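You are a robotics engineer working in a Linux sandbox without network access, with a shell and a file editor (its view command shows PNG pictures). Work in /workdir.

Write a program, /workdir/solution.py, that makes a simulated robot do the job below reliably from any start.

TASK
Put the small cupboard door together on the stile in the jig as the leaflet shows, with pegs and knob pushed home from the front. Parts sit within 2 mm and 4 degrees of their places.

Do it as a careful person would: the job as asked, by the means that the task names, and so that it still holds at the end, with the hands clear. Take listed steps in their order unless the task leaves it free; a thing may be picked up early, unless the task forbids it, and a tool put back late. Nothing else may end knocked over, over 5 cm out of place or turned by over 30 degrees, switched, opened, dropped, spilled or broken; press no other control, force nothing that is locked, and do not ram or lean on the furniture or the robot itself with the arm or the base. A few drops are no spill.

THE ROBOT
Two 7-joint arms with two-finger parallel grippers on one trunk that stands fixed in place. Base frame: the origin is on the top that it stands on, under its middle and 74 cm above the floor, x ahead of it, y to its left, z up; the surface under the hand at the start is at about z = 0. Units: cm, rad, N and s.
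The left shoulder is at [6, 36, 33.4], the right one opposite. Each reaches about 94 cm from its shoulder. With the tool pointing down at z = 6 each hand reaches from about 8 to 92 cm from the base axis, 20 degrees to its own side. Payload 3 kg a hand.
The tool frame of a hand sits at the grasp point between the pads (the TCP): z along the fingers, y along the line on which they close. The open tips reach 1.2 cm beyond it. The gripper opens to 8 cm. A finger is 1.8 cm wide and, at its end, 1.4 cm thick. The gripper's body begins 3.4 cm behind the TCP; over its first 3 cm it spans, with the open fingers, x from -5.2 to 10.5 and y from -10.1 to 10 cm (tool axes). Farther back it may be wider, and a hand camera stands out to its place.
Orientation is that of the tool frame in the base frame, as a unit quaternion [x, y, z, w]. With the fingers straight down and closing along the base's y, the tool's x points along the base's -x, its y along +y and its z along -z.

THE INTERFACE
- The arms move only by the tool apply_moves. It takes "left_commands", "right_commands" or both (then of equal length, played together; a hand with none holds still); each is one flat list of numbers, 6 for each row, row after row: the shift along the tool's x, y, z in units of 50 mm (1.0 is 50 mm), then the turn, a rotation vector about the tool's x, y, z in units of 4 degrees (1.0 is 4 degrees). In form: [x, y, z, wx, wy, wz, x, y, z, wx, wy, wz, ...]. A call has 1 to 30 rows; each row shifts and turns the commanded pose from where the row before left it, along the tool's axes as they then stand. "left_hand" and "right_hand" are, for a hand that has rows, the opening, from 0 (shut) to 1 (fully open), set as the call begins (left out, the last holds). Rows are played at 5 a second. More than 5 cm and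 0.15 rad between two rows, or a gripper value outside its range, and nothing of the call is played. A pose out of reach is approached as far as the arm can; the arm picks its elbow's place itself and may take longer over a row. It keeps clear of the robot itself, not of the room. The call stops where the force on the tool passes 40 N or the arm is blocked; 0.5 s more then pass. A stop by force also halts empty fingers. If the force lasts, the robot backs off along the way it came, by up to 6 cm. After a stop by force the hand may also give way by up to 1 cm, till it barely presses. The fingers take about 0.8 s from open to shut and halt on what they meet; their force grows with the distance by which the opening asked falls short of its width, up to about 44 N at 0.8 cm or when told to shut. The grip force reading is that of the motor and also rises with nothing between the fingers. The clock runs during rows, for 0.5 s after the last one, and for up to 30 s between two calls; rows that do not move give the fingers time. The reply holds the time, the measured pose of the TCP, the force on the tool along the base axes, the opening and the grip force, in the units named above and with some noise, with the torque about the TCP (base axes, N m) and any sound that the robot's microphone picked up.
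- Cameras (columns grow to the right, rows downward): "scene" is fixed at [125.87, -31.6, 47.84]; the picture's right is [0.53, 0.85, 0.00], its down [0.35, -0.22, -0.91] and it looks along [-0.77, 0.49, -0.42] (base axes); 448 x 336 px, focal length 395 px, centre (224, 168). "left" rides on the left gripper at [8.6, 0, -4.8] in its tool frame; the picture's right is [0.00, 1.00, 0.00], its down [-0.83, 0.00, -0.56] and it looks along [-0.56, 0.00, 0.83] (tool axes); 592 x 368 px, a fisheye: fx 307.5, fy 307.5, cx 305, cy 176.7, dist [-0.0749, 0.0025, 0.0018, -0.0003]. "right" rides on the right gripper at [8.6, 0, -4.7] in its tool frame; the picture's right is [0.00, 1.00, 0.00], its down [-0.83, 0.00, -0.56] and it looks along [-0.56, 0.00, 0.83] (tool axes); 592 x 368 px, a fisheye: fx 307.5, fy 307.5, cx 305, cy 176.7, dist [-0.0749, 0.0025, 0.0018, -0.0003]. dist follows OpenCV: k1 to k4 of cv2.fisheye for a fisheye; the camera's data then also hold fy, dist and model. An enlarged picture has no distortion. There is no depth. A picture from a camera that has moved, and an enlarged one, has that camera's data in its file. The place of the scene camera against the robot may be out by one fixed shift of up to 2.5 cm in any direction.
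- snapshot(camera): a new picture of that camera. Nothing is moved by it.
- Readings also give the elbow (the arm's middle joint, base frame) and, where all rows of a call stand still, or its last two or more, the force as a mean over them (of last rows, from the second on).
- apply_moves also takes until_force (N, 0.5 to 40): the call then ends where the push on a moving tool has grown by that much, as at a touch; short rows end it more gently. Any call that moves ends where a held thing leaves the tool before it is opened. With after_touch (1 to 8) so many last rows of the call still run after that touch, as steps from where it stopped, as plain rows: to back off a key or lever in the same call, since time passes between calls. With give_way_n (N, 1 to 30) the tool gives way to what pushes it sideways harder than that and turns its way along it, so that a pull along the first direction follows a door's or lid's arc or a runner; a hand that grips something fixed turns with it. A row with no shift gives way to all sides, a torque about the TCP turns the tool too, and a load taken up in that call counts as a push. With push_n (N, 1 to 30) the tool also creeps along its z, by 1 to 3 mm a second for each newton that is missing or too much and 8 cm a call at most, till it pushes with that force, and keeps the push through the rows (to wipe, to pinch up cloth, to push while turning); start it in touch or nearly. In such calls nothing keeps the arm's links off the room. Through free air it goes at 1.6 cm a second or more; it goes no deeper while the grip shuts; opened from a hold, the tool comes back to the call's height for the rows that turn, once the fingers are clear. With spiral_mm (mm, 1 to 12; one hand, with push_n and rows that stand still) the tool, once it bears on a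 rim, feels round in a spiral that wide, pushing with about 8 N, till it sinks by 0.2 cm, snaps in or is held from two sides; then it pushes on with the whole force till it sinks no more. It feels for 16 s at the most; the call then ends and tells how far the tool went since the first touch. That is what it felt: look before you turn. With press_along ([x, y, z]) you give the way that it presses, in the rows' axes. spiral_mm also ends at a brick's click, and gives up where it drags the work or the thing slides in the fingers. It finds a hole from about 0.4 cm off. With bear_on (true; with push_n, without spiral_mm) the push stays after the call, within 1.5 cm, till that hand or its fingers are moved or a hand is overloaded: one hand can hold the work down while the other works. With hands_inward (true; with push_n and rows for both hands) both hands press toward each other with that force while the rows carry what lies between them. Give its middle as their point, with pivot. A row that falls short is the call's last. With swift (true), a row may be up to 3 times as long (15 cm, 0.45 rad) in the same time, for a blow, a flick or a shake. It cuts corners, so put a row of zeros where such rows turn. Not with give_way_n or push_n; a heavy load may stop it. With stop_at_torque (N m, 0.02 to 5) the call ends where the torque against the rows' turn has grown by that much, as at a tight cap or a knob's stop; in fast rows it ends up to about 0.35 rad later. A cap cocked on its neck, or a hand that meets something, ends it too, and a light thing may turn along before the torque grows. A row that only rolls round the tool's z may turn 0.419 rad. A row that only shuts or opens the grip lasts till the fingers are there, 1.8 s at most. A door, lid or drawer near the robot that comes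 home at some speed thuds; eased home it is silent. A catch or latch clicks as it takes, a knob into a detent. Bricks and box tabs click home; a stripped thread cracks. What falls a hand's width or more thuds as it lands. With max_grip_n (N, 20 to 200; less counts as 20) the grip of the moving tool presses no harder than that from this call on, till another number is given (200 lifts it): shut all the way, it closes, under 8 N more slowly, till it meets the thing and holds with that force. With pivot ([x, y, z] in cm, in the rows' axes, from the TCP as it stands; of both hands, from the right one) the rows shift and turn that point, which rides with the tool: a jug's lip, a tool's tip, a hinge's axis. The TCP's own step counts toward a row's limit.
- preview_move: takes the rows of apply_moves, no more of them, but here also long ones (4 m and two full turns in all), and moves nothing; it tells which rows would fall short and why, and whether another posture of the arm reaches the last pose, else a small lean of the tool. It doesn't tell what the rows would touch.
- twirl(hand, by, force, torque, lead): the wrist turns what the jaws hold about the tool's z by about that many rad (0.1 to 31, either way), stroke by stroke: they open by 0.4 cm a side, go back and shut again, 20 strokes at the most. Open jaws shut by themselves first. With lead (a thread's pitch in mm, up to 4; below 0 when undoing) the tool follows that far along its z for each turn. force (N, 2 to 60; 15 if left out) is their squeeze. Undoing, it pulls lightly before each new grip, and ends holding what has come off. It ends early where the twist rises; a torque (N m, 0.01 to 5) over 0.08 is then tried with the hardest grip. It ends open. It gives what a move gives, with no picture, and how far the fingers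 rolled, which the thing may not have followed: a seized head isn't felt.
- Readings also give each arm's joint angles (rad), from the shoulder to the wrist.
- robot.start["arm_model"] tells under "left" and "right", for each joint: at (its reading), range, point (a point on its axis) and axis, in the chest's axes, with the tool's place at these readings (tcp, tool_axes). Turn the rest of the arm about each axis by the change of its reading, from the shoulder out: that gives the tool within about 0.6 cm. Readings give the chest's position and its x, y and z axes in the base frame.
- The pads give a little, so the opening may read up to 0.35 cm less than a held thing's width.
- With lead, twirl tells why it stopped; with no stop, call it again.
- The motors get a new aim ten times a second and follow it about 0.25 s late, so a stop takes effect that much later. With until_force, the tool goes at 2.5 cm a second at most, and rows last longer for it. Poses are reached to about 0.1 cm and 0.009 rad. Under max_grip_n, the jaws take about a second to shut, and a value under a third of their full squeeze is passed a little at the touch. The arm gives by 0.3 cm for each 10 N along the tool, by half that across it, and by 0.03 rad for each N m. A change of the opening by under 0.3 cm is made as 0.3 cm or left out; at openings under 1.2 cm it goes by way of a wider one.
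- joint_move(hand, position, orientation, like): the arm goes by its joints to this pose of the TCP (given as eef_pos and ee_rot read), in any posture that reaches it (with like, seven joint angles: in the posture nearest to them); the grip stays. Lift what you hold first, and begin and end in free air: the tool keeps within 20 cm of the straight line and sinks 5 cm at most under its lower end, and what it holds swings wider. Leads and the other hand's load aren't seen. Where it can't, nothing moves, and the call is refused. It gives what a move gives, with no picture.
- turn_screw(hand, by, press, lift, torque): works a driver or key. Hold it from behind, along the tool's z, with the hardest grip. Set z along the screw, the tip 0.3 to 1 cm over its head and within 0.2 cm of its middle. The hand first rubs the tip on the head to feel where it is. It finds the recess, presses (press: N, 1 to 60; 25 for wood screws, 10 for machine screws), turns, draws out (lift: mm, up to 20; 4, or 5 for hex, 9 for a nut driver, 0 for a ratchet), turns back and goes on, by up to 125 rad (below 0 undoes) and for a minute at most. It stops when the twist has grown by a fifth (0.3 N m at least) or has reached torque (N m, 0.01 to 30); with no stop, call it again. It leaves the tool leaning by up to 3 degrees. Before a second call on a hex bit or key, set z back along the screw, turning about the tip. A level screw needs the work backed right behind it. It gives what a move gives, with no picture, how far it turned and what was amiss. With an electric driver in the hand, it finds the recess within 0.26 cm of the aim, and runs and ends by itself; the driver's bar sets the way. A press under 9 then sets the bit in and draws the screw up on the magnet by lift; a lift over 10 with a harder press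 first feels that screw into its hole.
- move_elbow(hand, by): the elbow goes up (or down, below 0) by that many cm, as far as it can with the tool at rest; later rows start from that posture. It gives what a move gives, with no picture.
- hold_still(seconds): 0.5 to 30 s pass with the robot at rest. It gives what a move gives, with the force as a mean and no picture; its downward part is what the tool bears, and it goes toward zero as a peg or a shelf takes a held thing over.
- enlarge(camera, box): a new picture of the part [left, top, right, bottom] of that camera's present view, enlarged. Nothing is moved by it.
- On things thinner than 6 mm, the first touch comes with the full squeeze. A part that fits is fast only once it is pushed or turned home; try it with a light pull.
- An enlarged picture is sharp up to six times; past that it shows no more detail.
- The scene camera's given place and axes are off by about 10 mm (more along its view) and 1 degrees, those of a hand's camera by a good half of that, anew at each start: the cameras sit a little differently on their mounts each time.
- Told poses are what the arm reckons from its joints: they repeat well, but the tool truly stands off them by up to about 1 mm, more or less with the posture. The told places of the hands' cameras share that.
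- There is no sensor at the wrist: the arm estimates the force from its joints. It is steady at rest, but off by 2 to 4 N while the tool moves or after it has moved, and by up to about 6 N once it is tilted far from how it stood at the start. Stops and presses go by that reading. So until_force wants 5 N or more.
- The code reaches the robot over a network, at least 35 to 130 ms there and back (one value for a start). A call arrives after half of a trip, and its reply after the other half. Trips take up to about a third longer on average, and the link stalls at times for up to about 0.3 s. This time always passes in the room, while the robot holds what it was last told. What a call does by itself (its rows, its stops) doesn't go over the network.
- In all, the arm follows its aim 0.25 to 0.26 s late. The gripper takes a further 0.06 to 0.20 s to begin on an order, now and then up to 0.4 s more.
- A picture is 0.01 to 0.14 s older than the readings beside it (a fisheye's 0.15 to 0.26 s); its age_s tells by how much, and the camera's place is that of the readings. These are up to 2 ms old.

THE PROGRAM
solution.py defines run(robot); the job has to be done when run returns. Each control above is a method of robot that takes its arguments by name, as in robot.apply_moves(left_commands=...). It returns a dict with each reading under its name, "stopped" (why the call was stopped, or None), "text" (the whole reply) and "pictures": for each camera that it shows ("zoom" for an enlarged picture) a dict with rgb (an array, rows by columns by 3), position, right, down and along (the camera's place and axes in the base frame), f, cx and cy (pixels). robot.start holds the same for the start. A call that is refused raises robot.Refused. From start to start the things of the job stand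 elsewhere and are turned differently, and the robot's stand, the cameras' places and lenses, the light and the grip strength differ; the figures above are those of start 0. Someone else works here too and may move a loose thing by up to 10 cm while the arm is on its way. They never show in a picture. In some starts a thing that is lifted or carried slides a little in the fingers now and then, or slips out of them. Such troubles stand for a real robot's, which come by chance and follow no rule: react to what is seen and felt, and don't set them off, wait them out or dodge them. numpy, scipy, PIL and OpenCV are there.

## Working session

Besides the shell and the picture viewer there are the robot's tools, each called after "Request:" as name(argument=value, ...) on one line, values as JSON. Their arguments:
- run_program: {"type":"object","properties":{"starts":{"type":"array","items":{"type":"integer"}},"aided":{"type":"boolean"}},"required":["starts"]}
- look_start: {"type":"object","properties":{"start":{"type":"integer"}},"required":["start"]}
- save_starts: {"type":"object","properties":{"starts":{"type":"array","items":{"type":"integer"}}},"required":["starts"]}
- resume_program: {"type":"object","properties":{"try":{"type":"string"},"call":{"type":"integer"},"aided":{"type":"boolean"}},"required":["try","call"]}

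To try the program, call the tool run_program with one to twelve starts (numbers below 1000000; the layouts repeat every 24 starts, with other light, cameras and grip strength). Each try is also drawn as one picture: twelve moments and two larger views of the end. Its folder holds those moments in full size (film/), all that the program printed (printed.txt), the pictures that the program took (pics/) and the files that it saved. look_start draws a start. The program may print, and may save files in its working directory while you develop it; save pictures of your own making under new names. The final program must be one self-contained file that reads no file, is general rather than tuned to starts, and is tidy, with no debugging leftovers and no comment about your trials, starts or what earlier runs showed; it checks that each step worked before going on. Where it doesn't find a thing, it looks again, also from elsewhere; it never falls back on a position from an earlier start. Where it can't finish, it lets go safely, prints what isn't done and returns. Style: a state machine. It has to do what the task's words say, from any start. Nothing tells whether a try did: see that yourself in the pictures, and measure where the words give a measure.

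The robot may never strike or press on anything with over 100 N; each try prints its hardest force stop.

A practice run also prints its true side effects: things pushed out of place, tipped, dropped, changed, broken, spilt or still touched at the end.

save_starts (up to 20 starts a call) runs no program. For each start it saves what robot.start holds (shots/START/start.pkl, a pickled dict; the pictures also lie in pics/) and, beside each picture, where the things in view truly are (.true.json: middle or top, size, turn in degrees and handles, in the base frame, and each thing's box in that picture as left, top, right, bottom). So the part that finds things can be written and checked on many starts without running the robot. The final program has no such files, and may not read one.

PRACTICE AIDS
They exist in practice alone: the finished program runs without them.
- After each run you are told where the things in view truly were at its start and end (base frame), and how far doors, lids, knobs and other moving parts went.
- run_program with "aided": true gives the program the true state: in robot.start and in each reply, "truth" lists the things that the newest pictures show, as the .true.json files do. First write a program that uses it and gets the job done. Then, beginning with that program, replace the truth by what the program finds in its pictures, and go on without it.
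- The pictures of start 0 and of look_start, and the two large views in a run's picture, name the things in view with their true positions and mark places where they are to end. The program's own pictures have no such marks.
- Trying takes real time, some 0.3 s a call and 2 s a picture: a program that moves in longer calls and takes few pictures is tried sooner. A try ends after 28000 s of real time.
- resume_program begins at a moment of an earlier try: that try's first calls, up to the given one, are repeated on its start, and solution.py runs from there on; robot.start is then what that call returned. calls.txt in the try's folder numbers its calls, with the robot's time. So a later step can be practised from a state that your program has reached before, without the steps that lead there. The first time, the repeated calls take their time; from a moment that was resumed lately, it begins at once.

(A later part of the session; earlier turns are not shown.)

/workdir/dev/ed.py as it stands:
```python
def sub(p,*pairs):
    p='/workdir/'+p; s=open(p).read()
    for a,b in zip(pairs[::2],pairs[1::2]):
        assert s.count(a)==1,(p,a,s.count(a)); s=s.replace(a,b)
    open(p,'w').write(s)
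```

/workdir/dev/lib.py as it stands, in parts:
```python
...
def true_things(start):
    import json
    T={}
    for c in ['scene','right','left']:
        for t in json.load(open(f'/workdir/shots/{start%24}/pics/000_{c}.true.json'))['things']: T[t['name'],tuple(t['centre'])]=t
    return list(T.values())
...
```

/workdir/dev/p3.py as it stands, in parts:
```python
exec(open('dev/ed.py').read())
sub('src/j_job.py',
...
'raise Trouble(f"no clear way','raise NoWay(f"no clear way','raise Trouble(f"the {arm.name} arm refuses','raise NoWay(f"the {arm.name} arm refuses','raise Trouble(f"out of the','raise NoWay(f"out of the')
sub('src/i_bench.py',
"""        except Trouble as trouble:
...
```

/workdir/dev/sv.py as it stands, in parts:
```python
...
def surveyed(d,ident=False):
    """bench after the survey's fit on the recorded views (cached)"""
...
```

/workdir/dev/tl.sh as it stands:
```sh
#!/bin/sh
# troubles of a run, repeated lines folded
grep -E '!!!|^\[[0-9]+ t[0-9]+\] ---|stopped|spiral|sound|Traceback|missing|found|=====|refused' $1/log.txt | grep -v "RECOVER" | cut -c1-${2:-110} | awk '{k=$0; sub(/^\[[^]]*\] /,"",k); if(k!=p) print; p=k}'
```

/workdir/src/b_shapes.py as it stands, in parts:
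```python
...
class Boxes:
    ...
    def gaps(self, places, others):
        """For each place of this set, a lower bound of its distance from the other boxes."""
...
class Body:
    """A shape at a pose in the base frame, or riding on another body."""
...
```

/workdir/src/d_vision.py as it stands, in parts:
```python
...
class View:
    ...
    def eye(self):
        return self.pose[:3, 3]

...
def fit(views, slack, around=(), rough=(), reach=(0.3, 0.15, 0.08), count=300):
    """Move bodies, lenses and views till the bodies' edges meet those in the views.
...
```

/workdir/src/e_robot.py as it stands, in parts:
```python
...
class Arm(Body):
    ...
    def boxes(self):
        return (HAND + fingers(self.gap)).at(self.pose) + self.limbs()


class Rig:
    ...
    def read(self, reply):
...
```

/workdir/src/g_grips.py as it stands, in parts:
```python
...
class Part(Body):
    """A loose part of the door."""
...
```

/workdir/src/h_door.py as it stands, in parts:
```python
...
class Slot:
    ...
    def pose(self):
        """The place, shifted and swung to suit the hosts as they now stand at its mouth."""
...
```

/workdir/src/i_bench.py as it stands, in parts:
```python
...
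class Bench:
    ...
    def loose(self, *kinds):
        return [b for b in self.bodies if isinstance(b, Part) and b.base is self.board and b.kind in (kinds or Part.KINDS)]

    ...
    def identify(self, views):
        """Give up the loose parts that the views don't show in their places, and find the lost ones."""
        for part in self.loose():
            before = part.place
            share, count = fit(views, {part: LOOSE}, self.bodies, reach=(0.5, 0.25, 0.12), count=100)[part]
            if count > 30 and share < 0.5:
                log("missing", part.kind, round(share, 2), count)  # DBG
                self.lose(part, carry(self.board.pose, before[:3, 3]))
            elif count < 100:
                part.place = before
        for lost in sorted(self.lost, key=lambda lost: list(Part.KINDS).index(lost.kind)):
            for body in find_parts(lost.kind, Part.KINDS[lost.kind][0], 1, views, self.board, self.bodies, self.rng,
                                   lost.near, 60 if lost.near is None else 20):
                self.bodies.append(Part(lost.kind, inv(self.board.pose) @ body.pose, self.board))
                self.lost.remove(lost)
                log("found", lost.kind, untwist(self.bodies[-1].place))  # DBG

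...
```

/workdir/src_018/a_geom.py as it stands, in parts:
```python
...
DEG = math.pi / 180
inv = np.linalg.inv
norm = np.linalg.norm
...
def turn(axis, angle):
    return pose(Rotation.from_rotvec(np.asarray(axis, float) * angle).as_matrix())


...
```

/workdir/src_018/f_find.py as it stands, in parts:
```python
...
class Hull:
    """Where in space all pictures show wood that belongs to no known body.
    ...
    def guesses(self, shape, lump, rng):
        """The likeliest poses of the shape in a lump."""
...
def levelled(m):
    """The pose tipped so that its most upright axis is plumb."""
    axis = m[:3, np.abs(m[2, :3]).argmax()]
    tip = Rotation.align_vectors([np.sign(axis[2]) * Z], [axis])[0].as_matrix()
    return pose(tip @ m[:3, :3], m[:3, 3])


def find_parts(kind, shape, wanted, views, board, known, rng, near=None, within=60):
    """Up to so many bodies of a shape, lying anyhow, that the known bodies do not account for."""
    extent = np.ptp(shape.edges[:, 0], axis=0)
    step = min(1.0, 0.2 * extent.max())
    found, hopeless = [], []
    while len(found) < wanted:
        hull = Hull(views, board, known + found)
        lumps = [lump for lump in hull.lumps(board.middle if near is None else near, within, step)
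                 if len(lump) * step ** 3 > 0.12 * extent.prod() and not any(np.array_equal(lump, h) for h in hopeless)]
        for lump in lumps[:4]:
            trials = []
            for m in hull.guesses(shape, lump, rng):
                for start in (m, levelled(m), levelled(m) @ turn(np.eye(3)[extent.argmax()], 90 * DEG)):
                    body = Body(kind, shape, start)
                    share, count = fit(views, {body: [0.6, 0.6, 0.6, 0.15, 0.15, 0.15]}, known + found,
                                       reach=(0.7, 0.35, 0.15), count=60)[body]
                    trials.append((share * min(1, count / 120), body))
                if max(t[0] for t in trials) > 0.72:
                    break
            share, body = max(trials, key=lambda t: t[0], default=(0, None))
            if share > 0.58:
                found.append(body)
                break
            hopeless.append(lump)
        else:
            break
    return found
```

View /workdir/dev/m.png

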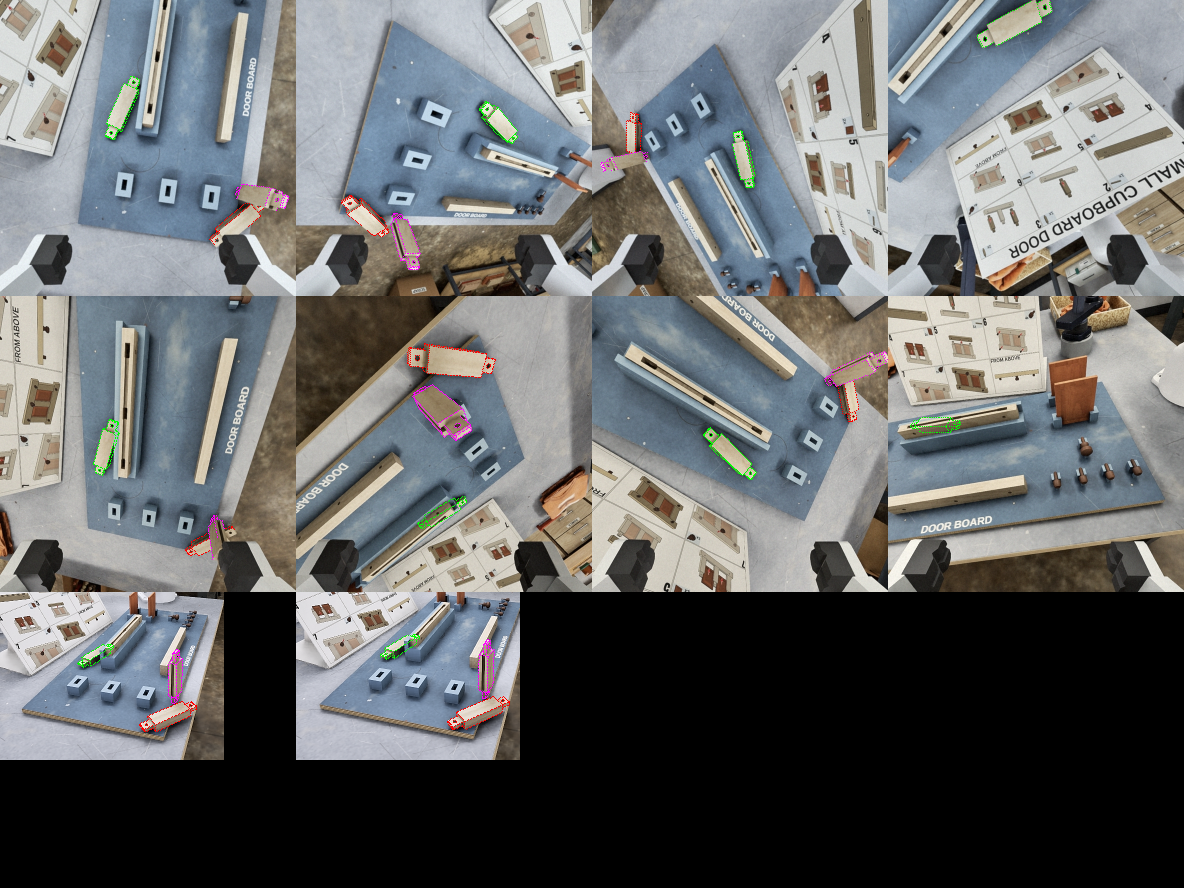

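```bash
cd /workdir; export OMP_NUM_THREADS=1; cat > dev/p4.py <<'E'
exec(open('dev/ed.py').read())
s=open('src/f_find.py').read()
s=s[:s.index("def find_parts(")]+'''def find_part(kind, shape, views, board, known, rng, near, within):
    """The pose of a shape, lying anyhow so far from a point, that the known bodies do not account for; or None."""
    extent = np.ptp(shape.edges[:, 0], axis=0)
    step, hull = min(1.0, 0.2 * extent.max()), Hull(views, board, known)
    lumps = [lump for lump in hull.lumps(near, within, step) if len(lump) * step ** 3 > 0.12 * extent.prod()]
    best, found = 0.62, None
    for lump in lumps[:1] + lumps[:2] + lumps[:4] + lumps[:2]:
        for m in hull.guesses(shape, lump, rng):
            for start in (m, levelled(m), levelled(m) @ turn(np.eye(3)[extent.argmax()], 90 * DEG)):
                body = Body(kind, shape, start)
                share, count = fit(views, {body: [0.6, 0.6, 0.6, 0.15, 0.15, 0.15]}, known,
                                   reach=(0.7, 0.35, 0.15), count=60)[body]
                share *= min(1, count / 120)
                if share > best and shape.boxes.gaps(body.pose[None], hull.solids)[0] > -0.4:
                    best, found = share, body.pose
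            if best > 0.8:
                log("find", kind, round(best, 2))  # DBG
                return found
    log("find weak", kind, round(best, 2))  # DBG
    return found
'''
open('src/f_find.py','w').write(s)
sub('src/i_bench.py',
"""            for body in find_parts(lost.kind, Part.KINDS[lost.kind][0], 1, views, self.board, self.bodies, self.rng,
                                   lost.near, 60 if lost.near is None else 20):
                self.bodies.append(Part(lost.kind, inv(self.board.pose) @ body.pose, self.board))
""","""            region = (self.board.middle, 60) if lost.near is None else (lost.near, 20)
            found = find_part(lost.kind, Part.KINDS[lost.kind][0], views, self.board, self.bodies, self.rng, *region)
            if found is not None:
                self.bodies.append(Part(lost.kind, inv(self.board.pose) @ found, self.board))
""")
E
python3 dev/p4.py; cat > dev/t31.py <<'E'
import sys; A=sys.argv[1:]
exec(open('/workdir/dev/sv.py').read())
L=[]
def log(*a):
    if str(a[0]).startswith('find'): L.append(a[2])
D=sorted(glob.glob('/workdir/runs/01[089]*'))[int(A[0])::2]
for d in D:
    s=int(d.split('start')[1]); T=[t['centre'] for t in true_things(s) if 'rail' in t['name']]; out=[]; t0=time.process_time()
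    for rep in range(3):
        job,vs=surveyed(d); b=job.bench; b.rng=np.random.default_rng(rep); L.clear(); b.identify(vs)
        e=[min(norm(r.middle-t) for t in T) for r in b.loose('rail')]
        out.append('/'.join(map(str,L))+('' if len(e)==3 and max(e)<.5 else f' BAD{np.round(e,1)}'))
    print(d[-11:],*out,round(time.process_time()-t0),flush=True)
E
(python3 dev/t31.py 0 > dev/o0.txt 2>&1 &) ; (python3 dev/t31.py 1 > dev/o1.txt 2>&1 &) ; for s in 3 7 4; do echo "#### $s"; dev/tl.sh runs/019_start$s 120 | grep -v "found rail.*t[45]" | tail -n +5 | head -44; done
```

```text
#### 3
[31 t46] --- SORT
[53 t90] ===== lay rail right 1.4 True x [-0.5    0.866  0.   ] z [ 0.  0. -1.] at [-15.5    -3.732   3.1  ]
[63 t108] --- LAY_DOWN
[75 t119] --- SORT
[86 t134] --- SLIDE
[86 t134] ===== slide left [-5.471 13.765  2.358 -1.185 -1.233  1.233] [-19.471  14.765   2.356  -1.3    -1.039   1.038]
[101 t166] ===== middle rail left 0.8 True x [ 0.    -1.     0.005] z [ 0.001 -0.005 -1.   ] at [-0.019  5.057 15.923]
[139 t216] ===== end rail left 3.8 True x [-0.001  0.264  0.965] z [-0.     0.965 -0.264] at [ 9.986  4.329 10.134]
[178 t273] ===== end rail left 3.3 True x [ 0.001 -0.504 -0.863] z [ 0.     0.863 -0.504] at [-10.016   4.334  12.118]
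[215 t324] ===== panel right 0.5 True x [-1.    -0.    -0.001] z [ 0.001 -0.005 -1.   ] at [-5.018  5.051 15.118]
[257 t390] ===== panel right 0.4 True x [-1.    -0.    -0.001] z [ 0.001 -0.005 -1.   ] at [ 4.982  5.054 15.127]
[286 t442] !!! trouble in INSERT the panel does not go in
[320 t492] ===== knob stile left 0.4 True x [1.    0.    0.001] z [ 0.001 -0.005 -1.   ] at [-0.021  5.071 18.623]
[329 t507]    [apply_moves stopped] stopped in row 1 (left hand): the force on the tool passed its limit at 40 N (the re
[339 t520] !!! trouble in INSERT the stile does not show in the hand
[379 t586] --- LAY_DOWN
[391 t597] ===== knob stile left 0.2 True x [1.    0.    0.001] z [ 0.001 -0.005 -1.   ] at [-0.021  5.071 18.623]
[429 t647] ===== peg left 1.9 True x [ 0.001 -0.769 -0.639] z [ 0.     0.639 -0.769] at [-10.01    2.245   6.52 ]
[467 t701] ===== peg left 2.1 True x [ 0.001 -0.769 -0.639] z [ 0.     0.639 -0.769] at [9.99  2.25  6.536]
[494 t738] !!! trouble in INSERT the peg does not go in
[500 t749] !!! trouble in CHOOSE no place to lay the peg down
[513 t763] --- GIVE_UP
[516 t770] --- FINISH
#### 7
[31 t50] --- SORT
[56 t102] --- SLIDE
[56 t102] ===== slide right [-29.715  -3.401   2.42    0.097  -2.173  -2.175] [-33.715   1.599   2.426   0.097  -2.173  
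[69 t130] ===== middle rail right 2.8 True x [ 0.    -0.502 -0.865] z [ 0.001  0.865 -0.502] at [ 0.003  4.31  14.126]
[108 t196] ===== end rail left 1.1 True x [ 1.    -0.     0.001] z [ 0.001 -0.002 -1.   ] at [-9.998  5.019 15.919]
[150 t262] ===== end rail left 3.3 True x [ 0.    -0.261 -0.965] z [ 0.001  0.965 -0.261] at [10.003  4.305 14.132]
[187 t312] ===== panel right 0.4 True x [-1.     0.    -0.001] z [ 0.001 -0.002 -1.   ] at [-4.998  5.015 15.122]
[229 t374] ===== panel right 0.4 True x [-1.     0.    -0.001] z [ 0.001 -0.002 -1.   ] at [ 5.002  5.01  15.128]
[271 t442] ===== knob stile left 0.5 True x [ 1.    -0.     0.001] z [ 0.001 -0.002 -1.   ] at [ 0.     5.019 18.625]
[277 t450] --- SEARCH
[332 t543] found stile [ 2.39  -5.209  3.047  3.139 -0.069  0.001]
[333 t543] ===== lay stile right 3.1 False x [-0.966 -0.     0.259] z [-0.259 -0.    -0.966] at [ 12.  -11.    3.4]
[343 t565] --- LAY_DOWN
[354 t575] ===== knob stile right 0.3 True x [-1.     0.001  0.   ] z [-0.    -0.001 -1.   ] at [-0.035  5.03  18.614]
[392 t624] ===== peg left 2.0 True x [-0.001 -0.767 -0.642] z [ 0.     0.642 -0.767] at [-10.04    2.262   6.511]
[431 t679] ===== peg left 2.2 True x [-0.001 -0.767 -0.642] z [ 0.     0.642 -0.767] at [9.96  2.25  6.504]
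[452 t714] !!! trouble in INSERT the peg does not go in
[455 t719] !!! trouble in CHOOSE no place to lay the peg down
[468 t734] --- GIVE_UP
[471 t742] --- FINISH
#### 4
[84 t165] !!! trouble in SEARCH a rail is not to be found
[86 t179] --- SEARCH
[141 t271] found rail [-5.819 13.04   1.84   2.124  0.171 -2.136]
[142 t271] --- SORT
[158 t307] ===== lay rail left 0.7 True x [-0. -1.  0.] z [ 0. -0. -1.] at [-19.5  12.    3.1]
[167 t328] --- LAY_DOWN
[178 t338] --- SORT
[178 t338] ===== lay rail left 0.5 True x [-0. -1.  0.] z [ 0. -0. -1.] at [-19.5  12.    3.1]
[187 t355] --- LAY_DOWN
[198 t365] --- SORT
[198 t365] ===== lay rail left 0.5 True x [-0. -1.  0.] z [ 0. -0. -1.] at [-19.5  12.    3.1]
[207 t382] --- LAY_DOWN
[218 t391] --- SORT
[218 t391] ===== lay rail right 1.6 True x [-0.707 -0.707 -0.   ] z [ 0. -0. -1.] at [-28.813  14.687   3.1  ]
[229 t415] --- LAY_DOWN
[241 t427] --- SORT
[244 t433] --- SEARCH
[269 t473] found rail [-5.686 12.424  2.465  1.137  1.327  1.337]
[270 t473] --- SORT
[279 t489] ===== lay rail left 4.6 False x [0.966 0.259 0.   ] z [ 0.049 -0.184 -0.982] at [-16.5    -4.      3.523]
[290 t516] --- LAY_DOWN
[302 t528] ===== middle rail left 2.4 True x [ 0.    -0.503 -0.864] z [ 0.     0.864 -0.503] at [-0.005  4.321 14.155]
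[339 t583] ===== end rail left 2.9 True x [ 0.    -0.503 -0.864] z [ 0.     0.864 -0.503] at [-10.004   4.315  12.15 ]
[377 t638] ===== end rail left 3.1 True x [ 0.    -0.263 -0.965] z [ 0.     0.965 -0.263] at [ 9.995  4.32  14.16 ]
[385 t651] !!! trouble in TAKE the fingers missed the rail
[391 t662] ===== end rail left 3.3 True x [ 0.    -0.263 -0.965] z [ 0.     0.965 -0.263] at [ 9.995  4.32  14.16 ]
[397 t669] --- SEARCH
[422 t715] found rail [-6.635 -3.457  2.493  1.325 -1.02  -1.014]
[423 t715] --- SORT
[434 t736] --- SLIDE
[434 t736] ===== slide left [-6.636 -3.424  2.447  1.327 -1.018 -1.025] [-14.636  -3.424   2.45    1.327  -1.018  -1.025
[447 t756] ===== end rail left 3.0 True x [ 0.    -0.503 -0.864] z [ 0.     0.864 -0.503] at [ 9.996  4.312 12.16 ]
[458 t774]    [joint_move stopped] stopped (left hand): the force on the tool passed its limit at 55 N (the readings are
[458 t774] !!! trouble in INSERT the left arm was stopped on its way: stopped (left hand): the force on the tool passed 
[476 t815] spiral stops so far: 1, the hardest at 55 N
[477 t816] !!! trouble in INSERT the rail does not go in
[496 t856] spiral stops so far: 1, the hardest at 55 N
[497 t857] !!! trouble in INSERT the rail does not go in
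[516 t897] spiral stops so far: 1, the hardest at 55 N
[517 t898] !!! trouble in INSERT the rail does not go in
[522 t906] --- LAY_DOWN
[534 t920] ===== end rail left 2.1 True x [ 0.    -0.503 -0.864] z [ 0.     0.864 -0.503] at [ 9.995  4.32  14.16 ]
[558 t956] !!! trouble in INSERT the rail does not go in
[576 t996] spiral stops so far: 1, the hardest at 55 N
```

```bash
cd /workdir; L(){ awk -v a=$2 -v b=$3 '{n=substr($1,2)+0; if(n>=a&&n<=b)print}' runs/019_start$1/log.txt | cut -c1-170; }; L 3 470 500; echo; L 7 435 455; echo; L 3 320 345; cat > dev/L.sh <<'E'
#!/bin/sh
awk -v a=$2 -v b=$3 '{n=substr($1,2)+0; if(n>=a&&n<=b)print}' runs/$1/log.txt | cut -c1-${4:-170}
E
chmod +x dev/L.sh; ls runs/019_start3/k | tail -8; ls runs/019_start7/k | tail -5; cat dev/k.py
```

```text
[472 t712]   align 0.78 0.72>0.72 [-0.023  0.087 -0.046] 
[472 t712] seek peg 0.9 [ 0.043 -0.068 -0.005  0.055  0.06  -0.056]
[475 t718] shut 1.17 1.3 [0.1 0.7 0.9]
[482 t730] helper 4.4 [15.346  4.012 18.895]
[485 t730]   align 0.87 0.85>0.86 [-0.086 -0.1   -0.003] helper 0.89>0.89 [0.133 0.123 0.027]
[485 t730] seek peg 0.75 0.83 [ 0.107  0.11  -0.258  0.021  0.023  0.006]
[485 t730] measure peg 0.78 door 0.88 hand [ 0.04   0.096 -0.209  0.024  0.022  0.009] 0
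[489 t733] measure peg 0.8 door 0.9 hand [-0.06   0.077 -0.156  0.022  0.037  0.005] 3
[491 t738] pushed 10 left 0.199 [-2.98  -0.406  1.485] [ 0.049 -0.     0.077]
[494 t738]   align 0.87 0.93>0.93 [-0.021 -0.074  0.005] helper 0.85>0.88 [0.169 0.087 0.066]
[494 t738] seek peg 0.68 0.72 0.75 0.72 [ 0.185  0.035 -0.04  -0.005  0.195  0.005]
[494 t738] measure peg 0.83 door 0.87 hand [ 0.086  0.11  -0.175  0.02   0.233  0.01 ] 0
[494 t738] entered 0.23 0.34 0.201
[494 t738] !!! trouble in INSERT the peg does not go in
[494 t738] --- RECOVER
[500 t749] !!! trouble in CHOOSE no place to lay the peg down
[500 t749] --- RECOVER

[436 t688]   align 0.88 0.72>0.84 [ 0.119 -0.036  0.018] 
[436 t688] seek peg 0.92 [-0.05   0.045  0.003  0.01   0.022  0.046]
[439 t694] shut 1.18 1.3 [ 3.8 -0.9  3.8]
[443 t700] no way for the helper
[445 t700]   align 0.93 0.92>0.92 [ 0.08  -0.07   0.091] 
[445 t700] seek peg 0.93 [-0.089 -0.108 -0.011 -0.008  0.009 -0.011]
[445 t700] measure peg 0.94 door 0.93 hand [-0.102 -0.116 -0.006 -0.014  0.01  -0.017] 0
[448 t709] measure peg 0.96 door 0.93 hand [-0.082 -0.127 -0.01  -0.017  0.004 -0.021] 2
[450 t714] pushed 10 left 0.052 [ 2.103 -3.573  2.564] [-0.05   0.     0.102]
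[452 t714]   align 0.87 0.93>0.93 [ 0.056 -0.03   0.106] 
[452 t714] seek peg 0.67 0.74 0.0 0.78 [ 0.608 -0.026 -0.51   0.01   0.311 -0.006]
[452 t714] measure peg 0.67 door 0.86 hand [ 0.53  -0.155 -0.491 -0.01   0.305 -0.026] 0
[452 t714] entered 0.81 0.4 0.316
[452 t714] !!! trouble in INSERT the peg does not go in
[452 t714] --- RECOVER
[455 t719] !!! trouble in CHOOSE no place to lay the peg down
[455 t719] --- RECOVER

[320 t492] ===== knob stile left 0.4 True x [1.    0.    0.001] z [ 0.001 -0.005 -1.   ] at [-0.021  5.071 18.623]
[326 t501]   align 0.88 0.82>0.82 [ 0.011  0.071 -0.078] 
[326 t501] seek stile 0.89 [ 0.094 -0.01   0.031  0.     0.    -0.001]
[329 t507]    [apply_moves stopped] stopped in row 1 (left hand): the force on the tool passed its limit at 40 N (the rea
[329 t507] shut 1.98 2.0 [ 0.3 -0.4  1.6]
[336 t520] helper 2.9 [-13.478  23.185   9.909]
[339 t520]   align 0.85 0.73>0.73 [ 0.07   0.003 -0.036] helper 0.86>0.86 [-0.15   0.074  0.01 ]
[339 t520] seek stile 0.23 0.3 0.29 0.28 [-0.662  0.064  0.43   0.001 -0.    -0.003]
[339 t520] measure stile 0.32 door 0.85 hand [-0.633  0.067  0.436  0.002 -0.001 -0.004] 0
[339 t520] !!! trouble in INSERT the stile does not show in the hand
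[339 t520] --- RECOVER
0472_refit.jpg
0472_refit.pkl
0485_measure.jpg
0485_measure.pkl
0489_measure.jpg
0489_measure.pkl
0494_measure.jpg
0494_measure.pkl
0445_measure.pkl
0448_measure.jpg
0448_measure.pkl
0452_measure.jpg
0452_measure.pkl
import sys,glob,cv2,numpy as np
# k.py scale ncol files...
sc=float(sys.argv[1]); nc=int(sys.argv[2]); ims=[cv2.imread(f) for f in sys.argv[3:]]
ims=[cv2.resize(i,None,fx=sc,fy=sc,interpolation=cv2.INTER_AREA) for i in ims]
h=max(i.shape[0] for i in ims); w=max(i.shape[1] for i in ims); nr=(len(ims)+nc-1)//nc
M=np.zeros((nr*h,nc*w,3),np.uint8)
for k,i in enumerate(ims):
    r,c=divmod(k,nc); M[r*h:r*h+i.shape[0],c*w:c*w+i.shape[1]]=i; cv2.putText(M,sys.argv[3+k].split('/')[-1][:-4],(c*w+2,r*h+12),0,.45,(0,0,255),1)
cv2.imwrite('/workdir/dev/m.png',M)
```

```bash
cd /workdir; python3 dev/k.py 0.55 1 runs/019_start3/k/0489_measure.jpg runs/019_start3/k/0494_measure.jpg runs/019_start7/k/0452_measure.jpg runs/019_start3/k/0339_measure.jpg; grep -h "entered" runs/019*/log.txt | awk '{print $4,$5,$6}' | sort -k3 -n | tail -22 | tr '\n' '|'; echo; cat dev/o0.txt dev/o1.txt | cut -c1-110 | grep -v "^\[\|^board"
```

```text
-0.04 0.1 0.042|-0.04 0.16 0.042|0.06 0.09 0.042|0.05 0.12 0.045|-0.02 0.18 0.051|-0.06 0.03 0.054|2.2 0.16 0.054|-0.01 0.06 0.055|0.31 0.09 0.058|-0.02 0.2 0.063|-0.12 0.18 0.073|0.01 0.14 0.085|0.38 0.14 0.101|0.13 0.11 0.142|-0.17 0.08 0.148|-0.03 0.05 0.154|0.18 0.11 0.169|-0.24 0.06 0.175|0.23 0.34 0.201|0.29 0.63 0.203|-0.26 0.39 0.221|0.81 0.4 0.316|
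```

View /workdir/dev/m.png

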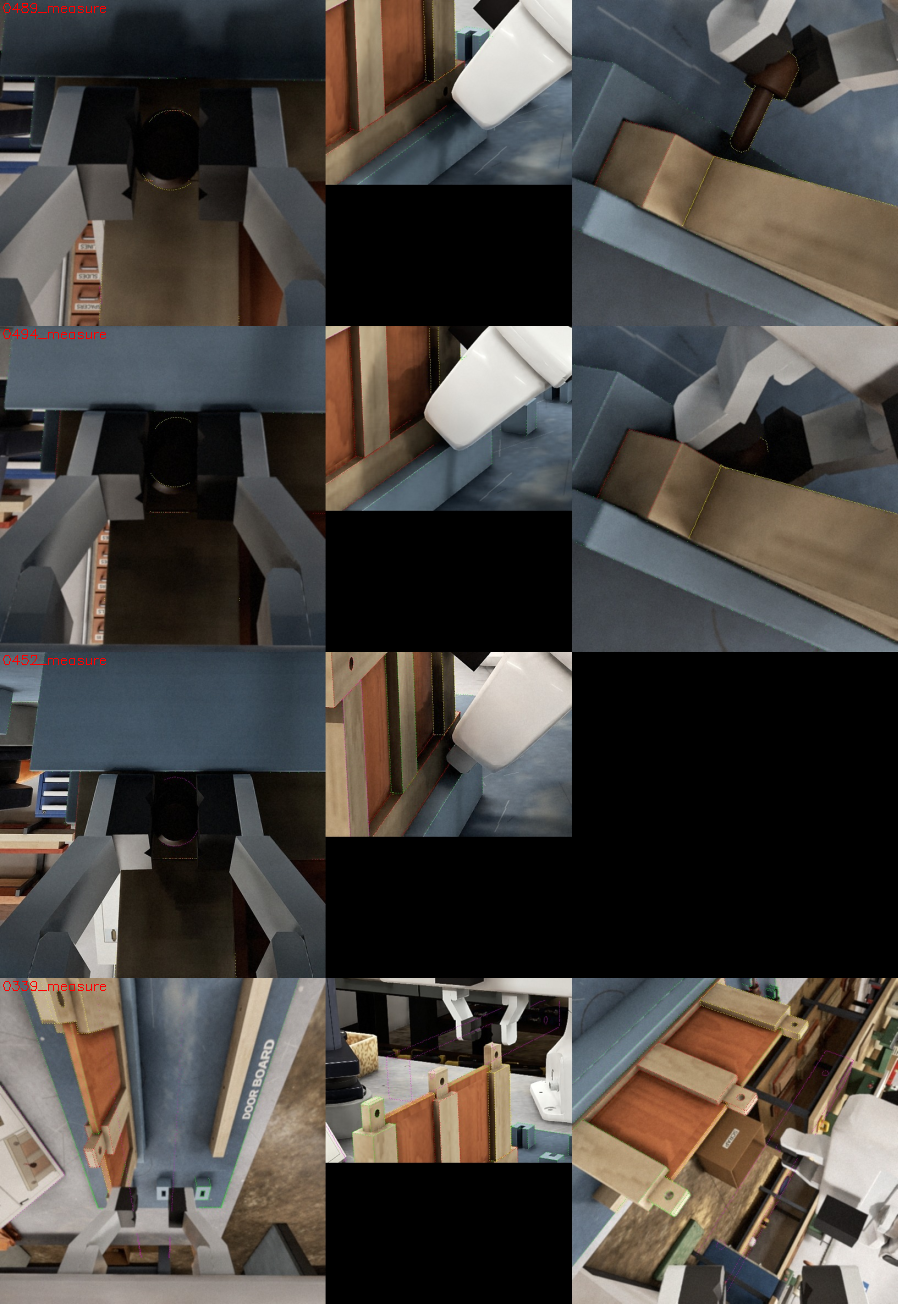

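```bash
cd /workdir; for d in runs/019*; do awk -v d=$d '/=====/{k=$4} /pushed/{l=$6} /entered/{ if (k!="peg"&&k!="knob"&&($4-l>0.2||l-$4>0.2||$5>0.2||$6>0.05) || (k=="peg"||k=="knob") && l>0.5) print d,$1,k,"arm",l,"pic",$4,$5,$6}' $d/log.txt; done; dev/L.sh 019_start4 377 397; dev/L.sh 019_start4 447 497; cat dev/o0.txt dev/o1.txt | cut -c1-110 | grep -v "^\[\|^board"; pgrep -f t31
```

```text
runs/019_start1 [204 panel arm -0.009 pic -0.07 0.84 0.025
runs/019_start11 [219 panel arm -0.035 pic -0.02 0.18 0.051
runs/019_start4 [580 end arm 1.919 pic 2.2 0.16 0.054
runs/019_start7 [261 panel arm -0.04 pic -0.02 0.2 0.063
runs/019_start8 [568 knob arm 0.928 pic 0.65 0.04 0.019
[377 t638] ===== end rail left 3.1 True x [ 0.    -0.263 -0.965] z [ 0.     0.965 -0.263] at [ 9.995  4.32  14.16 ]
[382 t646]   align 0.9 0.90>0.90 [-0.019  0.019 -0.008] 
[382 t646] seek rail 0.95 [-0.003  0.006 -0.023  0.002 -0.001  0.001]
[385 t651] shut 0.0 3.2 [-0.4  0.2  1.2]
[385 t651] !!! trouble in TAKE the fingers missed the rail
[385 t651] --- RECOVER
[391 t662] ===== end rail left 3.3 True x [ 0.    -0.263 -0.965] z [ 0.     0.965 -0.263] at [ 9.995  4.32  14.16 ]
[396 t669]   align 0.96 0.84>0.86 [0.001 0.031 0.007] 
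[396 t669] seek rail 0.09 0.12 0.15 0.17 [ 1.212 -0.964  0.087  0.056 -0.016 -0.192]
[397 t669] --- SEARCH
[447 t756] ===== end rail left 3.0 True x [ 0.    -0.503 -0.864] z [ 0.     0.864 -0.503] at [ 9.996  4.312 12.16 ]
[448 t758] aim? left [-0.079  0.011  0.449  0.    -0.     0.002]
[452 t763]   align 0.92 0.71>0.71 [-0.001 -0.004  0.043] 
[452 t763] seek rail 0.94 [-0.007 -0.016  0.006  0.    -0.003  0.005]
[455 t769] shut 3.15 3.2 [ 0.4 -0.2  0.2]
[458 t774]    [joint_move stopped] stopped (left hand): the force on the tool passed its limit at 55 N (the readings are
[458 t774] !!! trouble in INSERT the left arm was stopped on its way: stopped (left hand): the force on the tool passed its limit at 55 N (the readings are from after the
[458 t774] --- RECOVER
[461 t779] track low 0.5066666666666667
[466 t791] helper 3.8 [-21.329   5.724  15.508]
[469 t791]   align 0.53 0.69>0.70 [-0.015 -0.086 -0.002] helper 0.40>0.40 [ 0.049 -0.06   0.001]
[469 t791] seek rail 0.6 0.59 0.6 0.59 [-0.124 -0.01   0.104 -0.042 -0.004 -0.016]
[469 t791] measure rail 0.83 door 0.53 hand [-0.176 -0.041  0.193 -0.038  0.008 -0.023] 0
[473 t794] measure rail 0.83 door 0.54 hand [-0.187 -0.036  0.225 -0.038  0.009 -0.024] 3
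[475 t798] pushed 10 left 2.366 [-0.92   2.054 -1.896] [-0.04   0.049 -0.   ]
[476 t815] spiral stops so far: 1, the hardest at 55 N
[477 t816] pushed 10 left 2.146 [-0.217  1.622  1.804] [ 0.017 -0.078  0.   ]
[477 t816] !!! trouble in INSERT the rail does not go in
[477 t816] --- RECOVER
[482 t824] track low 0.51
[483 t825] aim? left [-0.006 -0.09   0.147  0.007  0.006  0.01 ]
[486 t831] helper 3.6 [-29.449  17.1     3.122]
[489 t831]   align 0.61 0.64>0.69 [ 0.19  -0.082 -0.006] helper 0.50>0.50 [0.165 0.049 0.003]
[489 t831] seek rail 0.62 0.67 0.68 0.67 [-0.003 -0.002 -0.35   0.042 -0.027  0.01 ]
[489 t831] measure rail 0.89 door 0.61 hand [-0.257 -0.001 -0.012 -0.001 -0.019 -0.003] 0
[493 t835] measure rail 0.88 door 0.62 hand [-0.259 -0.02  -0.019 -0.002 -0.017 -0.004] 3
[495 t839] pushed 10 left 2.421 [-1.214  1.47   2.104] [-0.005 -0.136  0.   ]
[496 t856] spiral stops so far: 1, the hardest at 55 N
[497 t857] pushed 10 left 2.181 [-1.     1.259  2.303] [ 0.072 -0.113 -0.   ]
[497 t857] !!! trouble in INSERT the rail does not go in
[497 t857] --- RECOVER
010_start27 0.89/0.82/0.8 0.89/0.82/0.8 0.89/0.82/0.81 39
5301
5303
```

View /workdir/runs/019_start4/film.png

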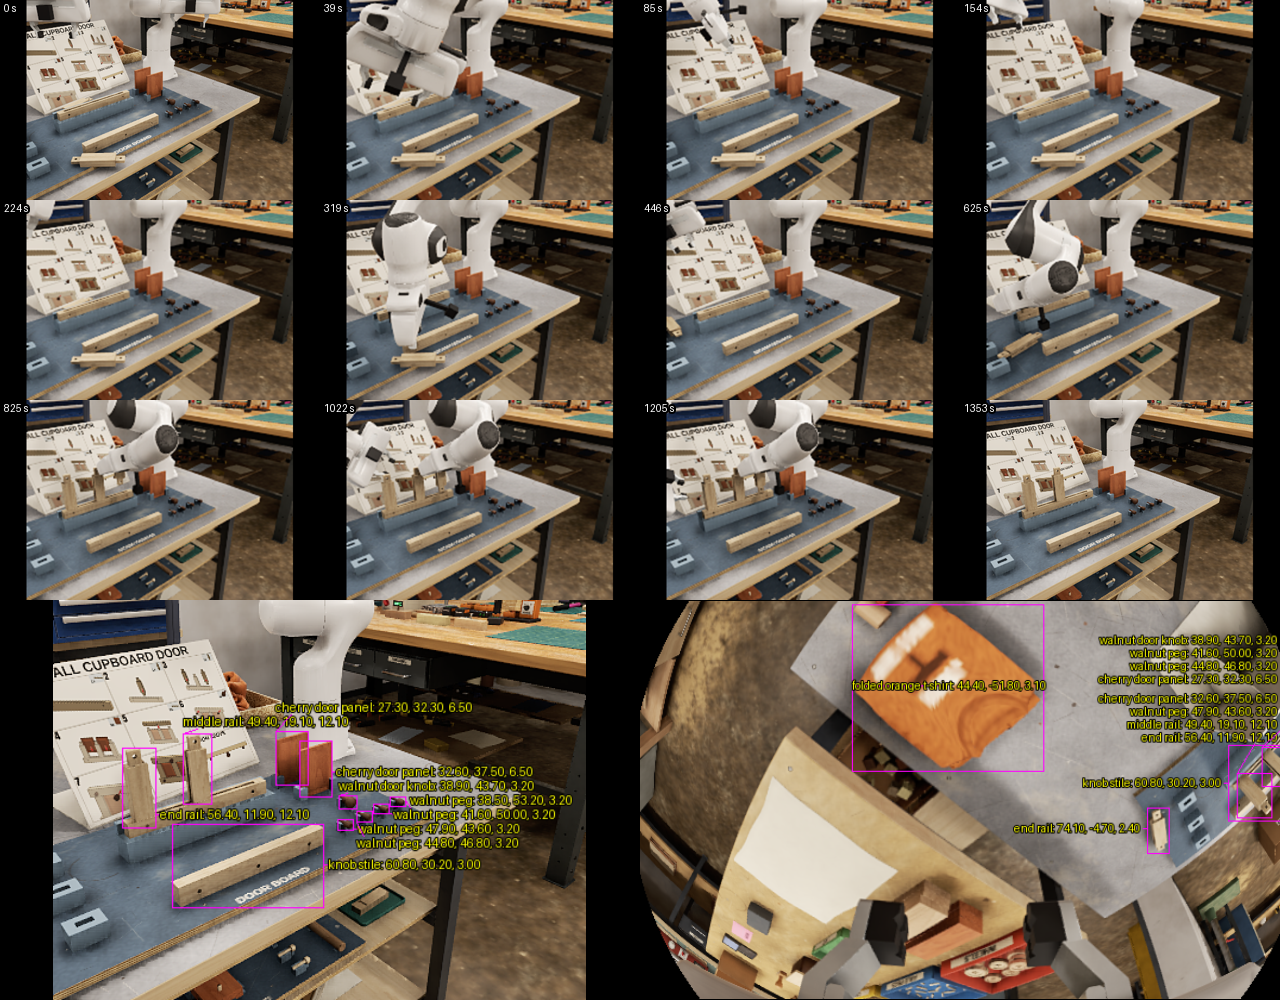

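```bash
cd /workdir; wc -l src/*.py; grep -v "^\[\|^board" dev/o0.txt | cut -c1-220; grep -v "^\[\|^board" dev/o1.txt | cut -c1-220; ps aux | grep t31 | head
```

```text
   156 src/a_geom.py
   208 src/b_shapes.py
   127 src/c_models.py
   241 src/d_vision.py
   307 src/e_robot.py
   232 src/f_find.py
   243 src/g_grips.py
   117 src/h_door.py
   378 src/i_bench.py
   486 src/j_job.py
  2495 total
010_start27 0.89/0.82/0.8 0.89/0.82/0.8 0.89/0.82/0.81 39
010_start29 0.89/0.88/0.91 0.89/0.87/0.9 0.9/0.88/0.92 20
010_start31 0.83/0.81/0.81 0.81/0.81/0.89 0.83/0.81/0.89 20
010_start28 0.8/0.83/0.62 BAD[0.2 0.1] 0.81/0.83/0.62 BAD[0.2 0.1] 0.81/0.83/0.62 BAD[0.2 0.1] 75
agent     5446  0.0  0.0   4320  2664 ?        S    14:01   0:00 grep t31
```

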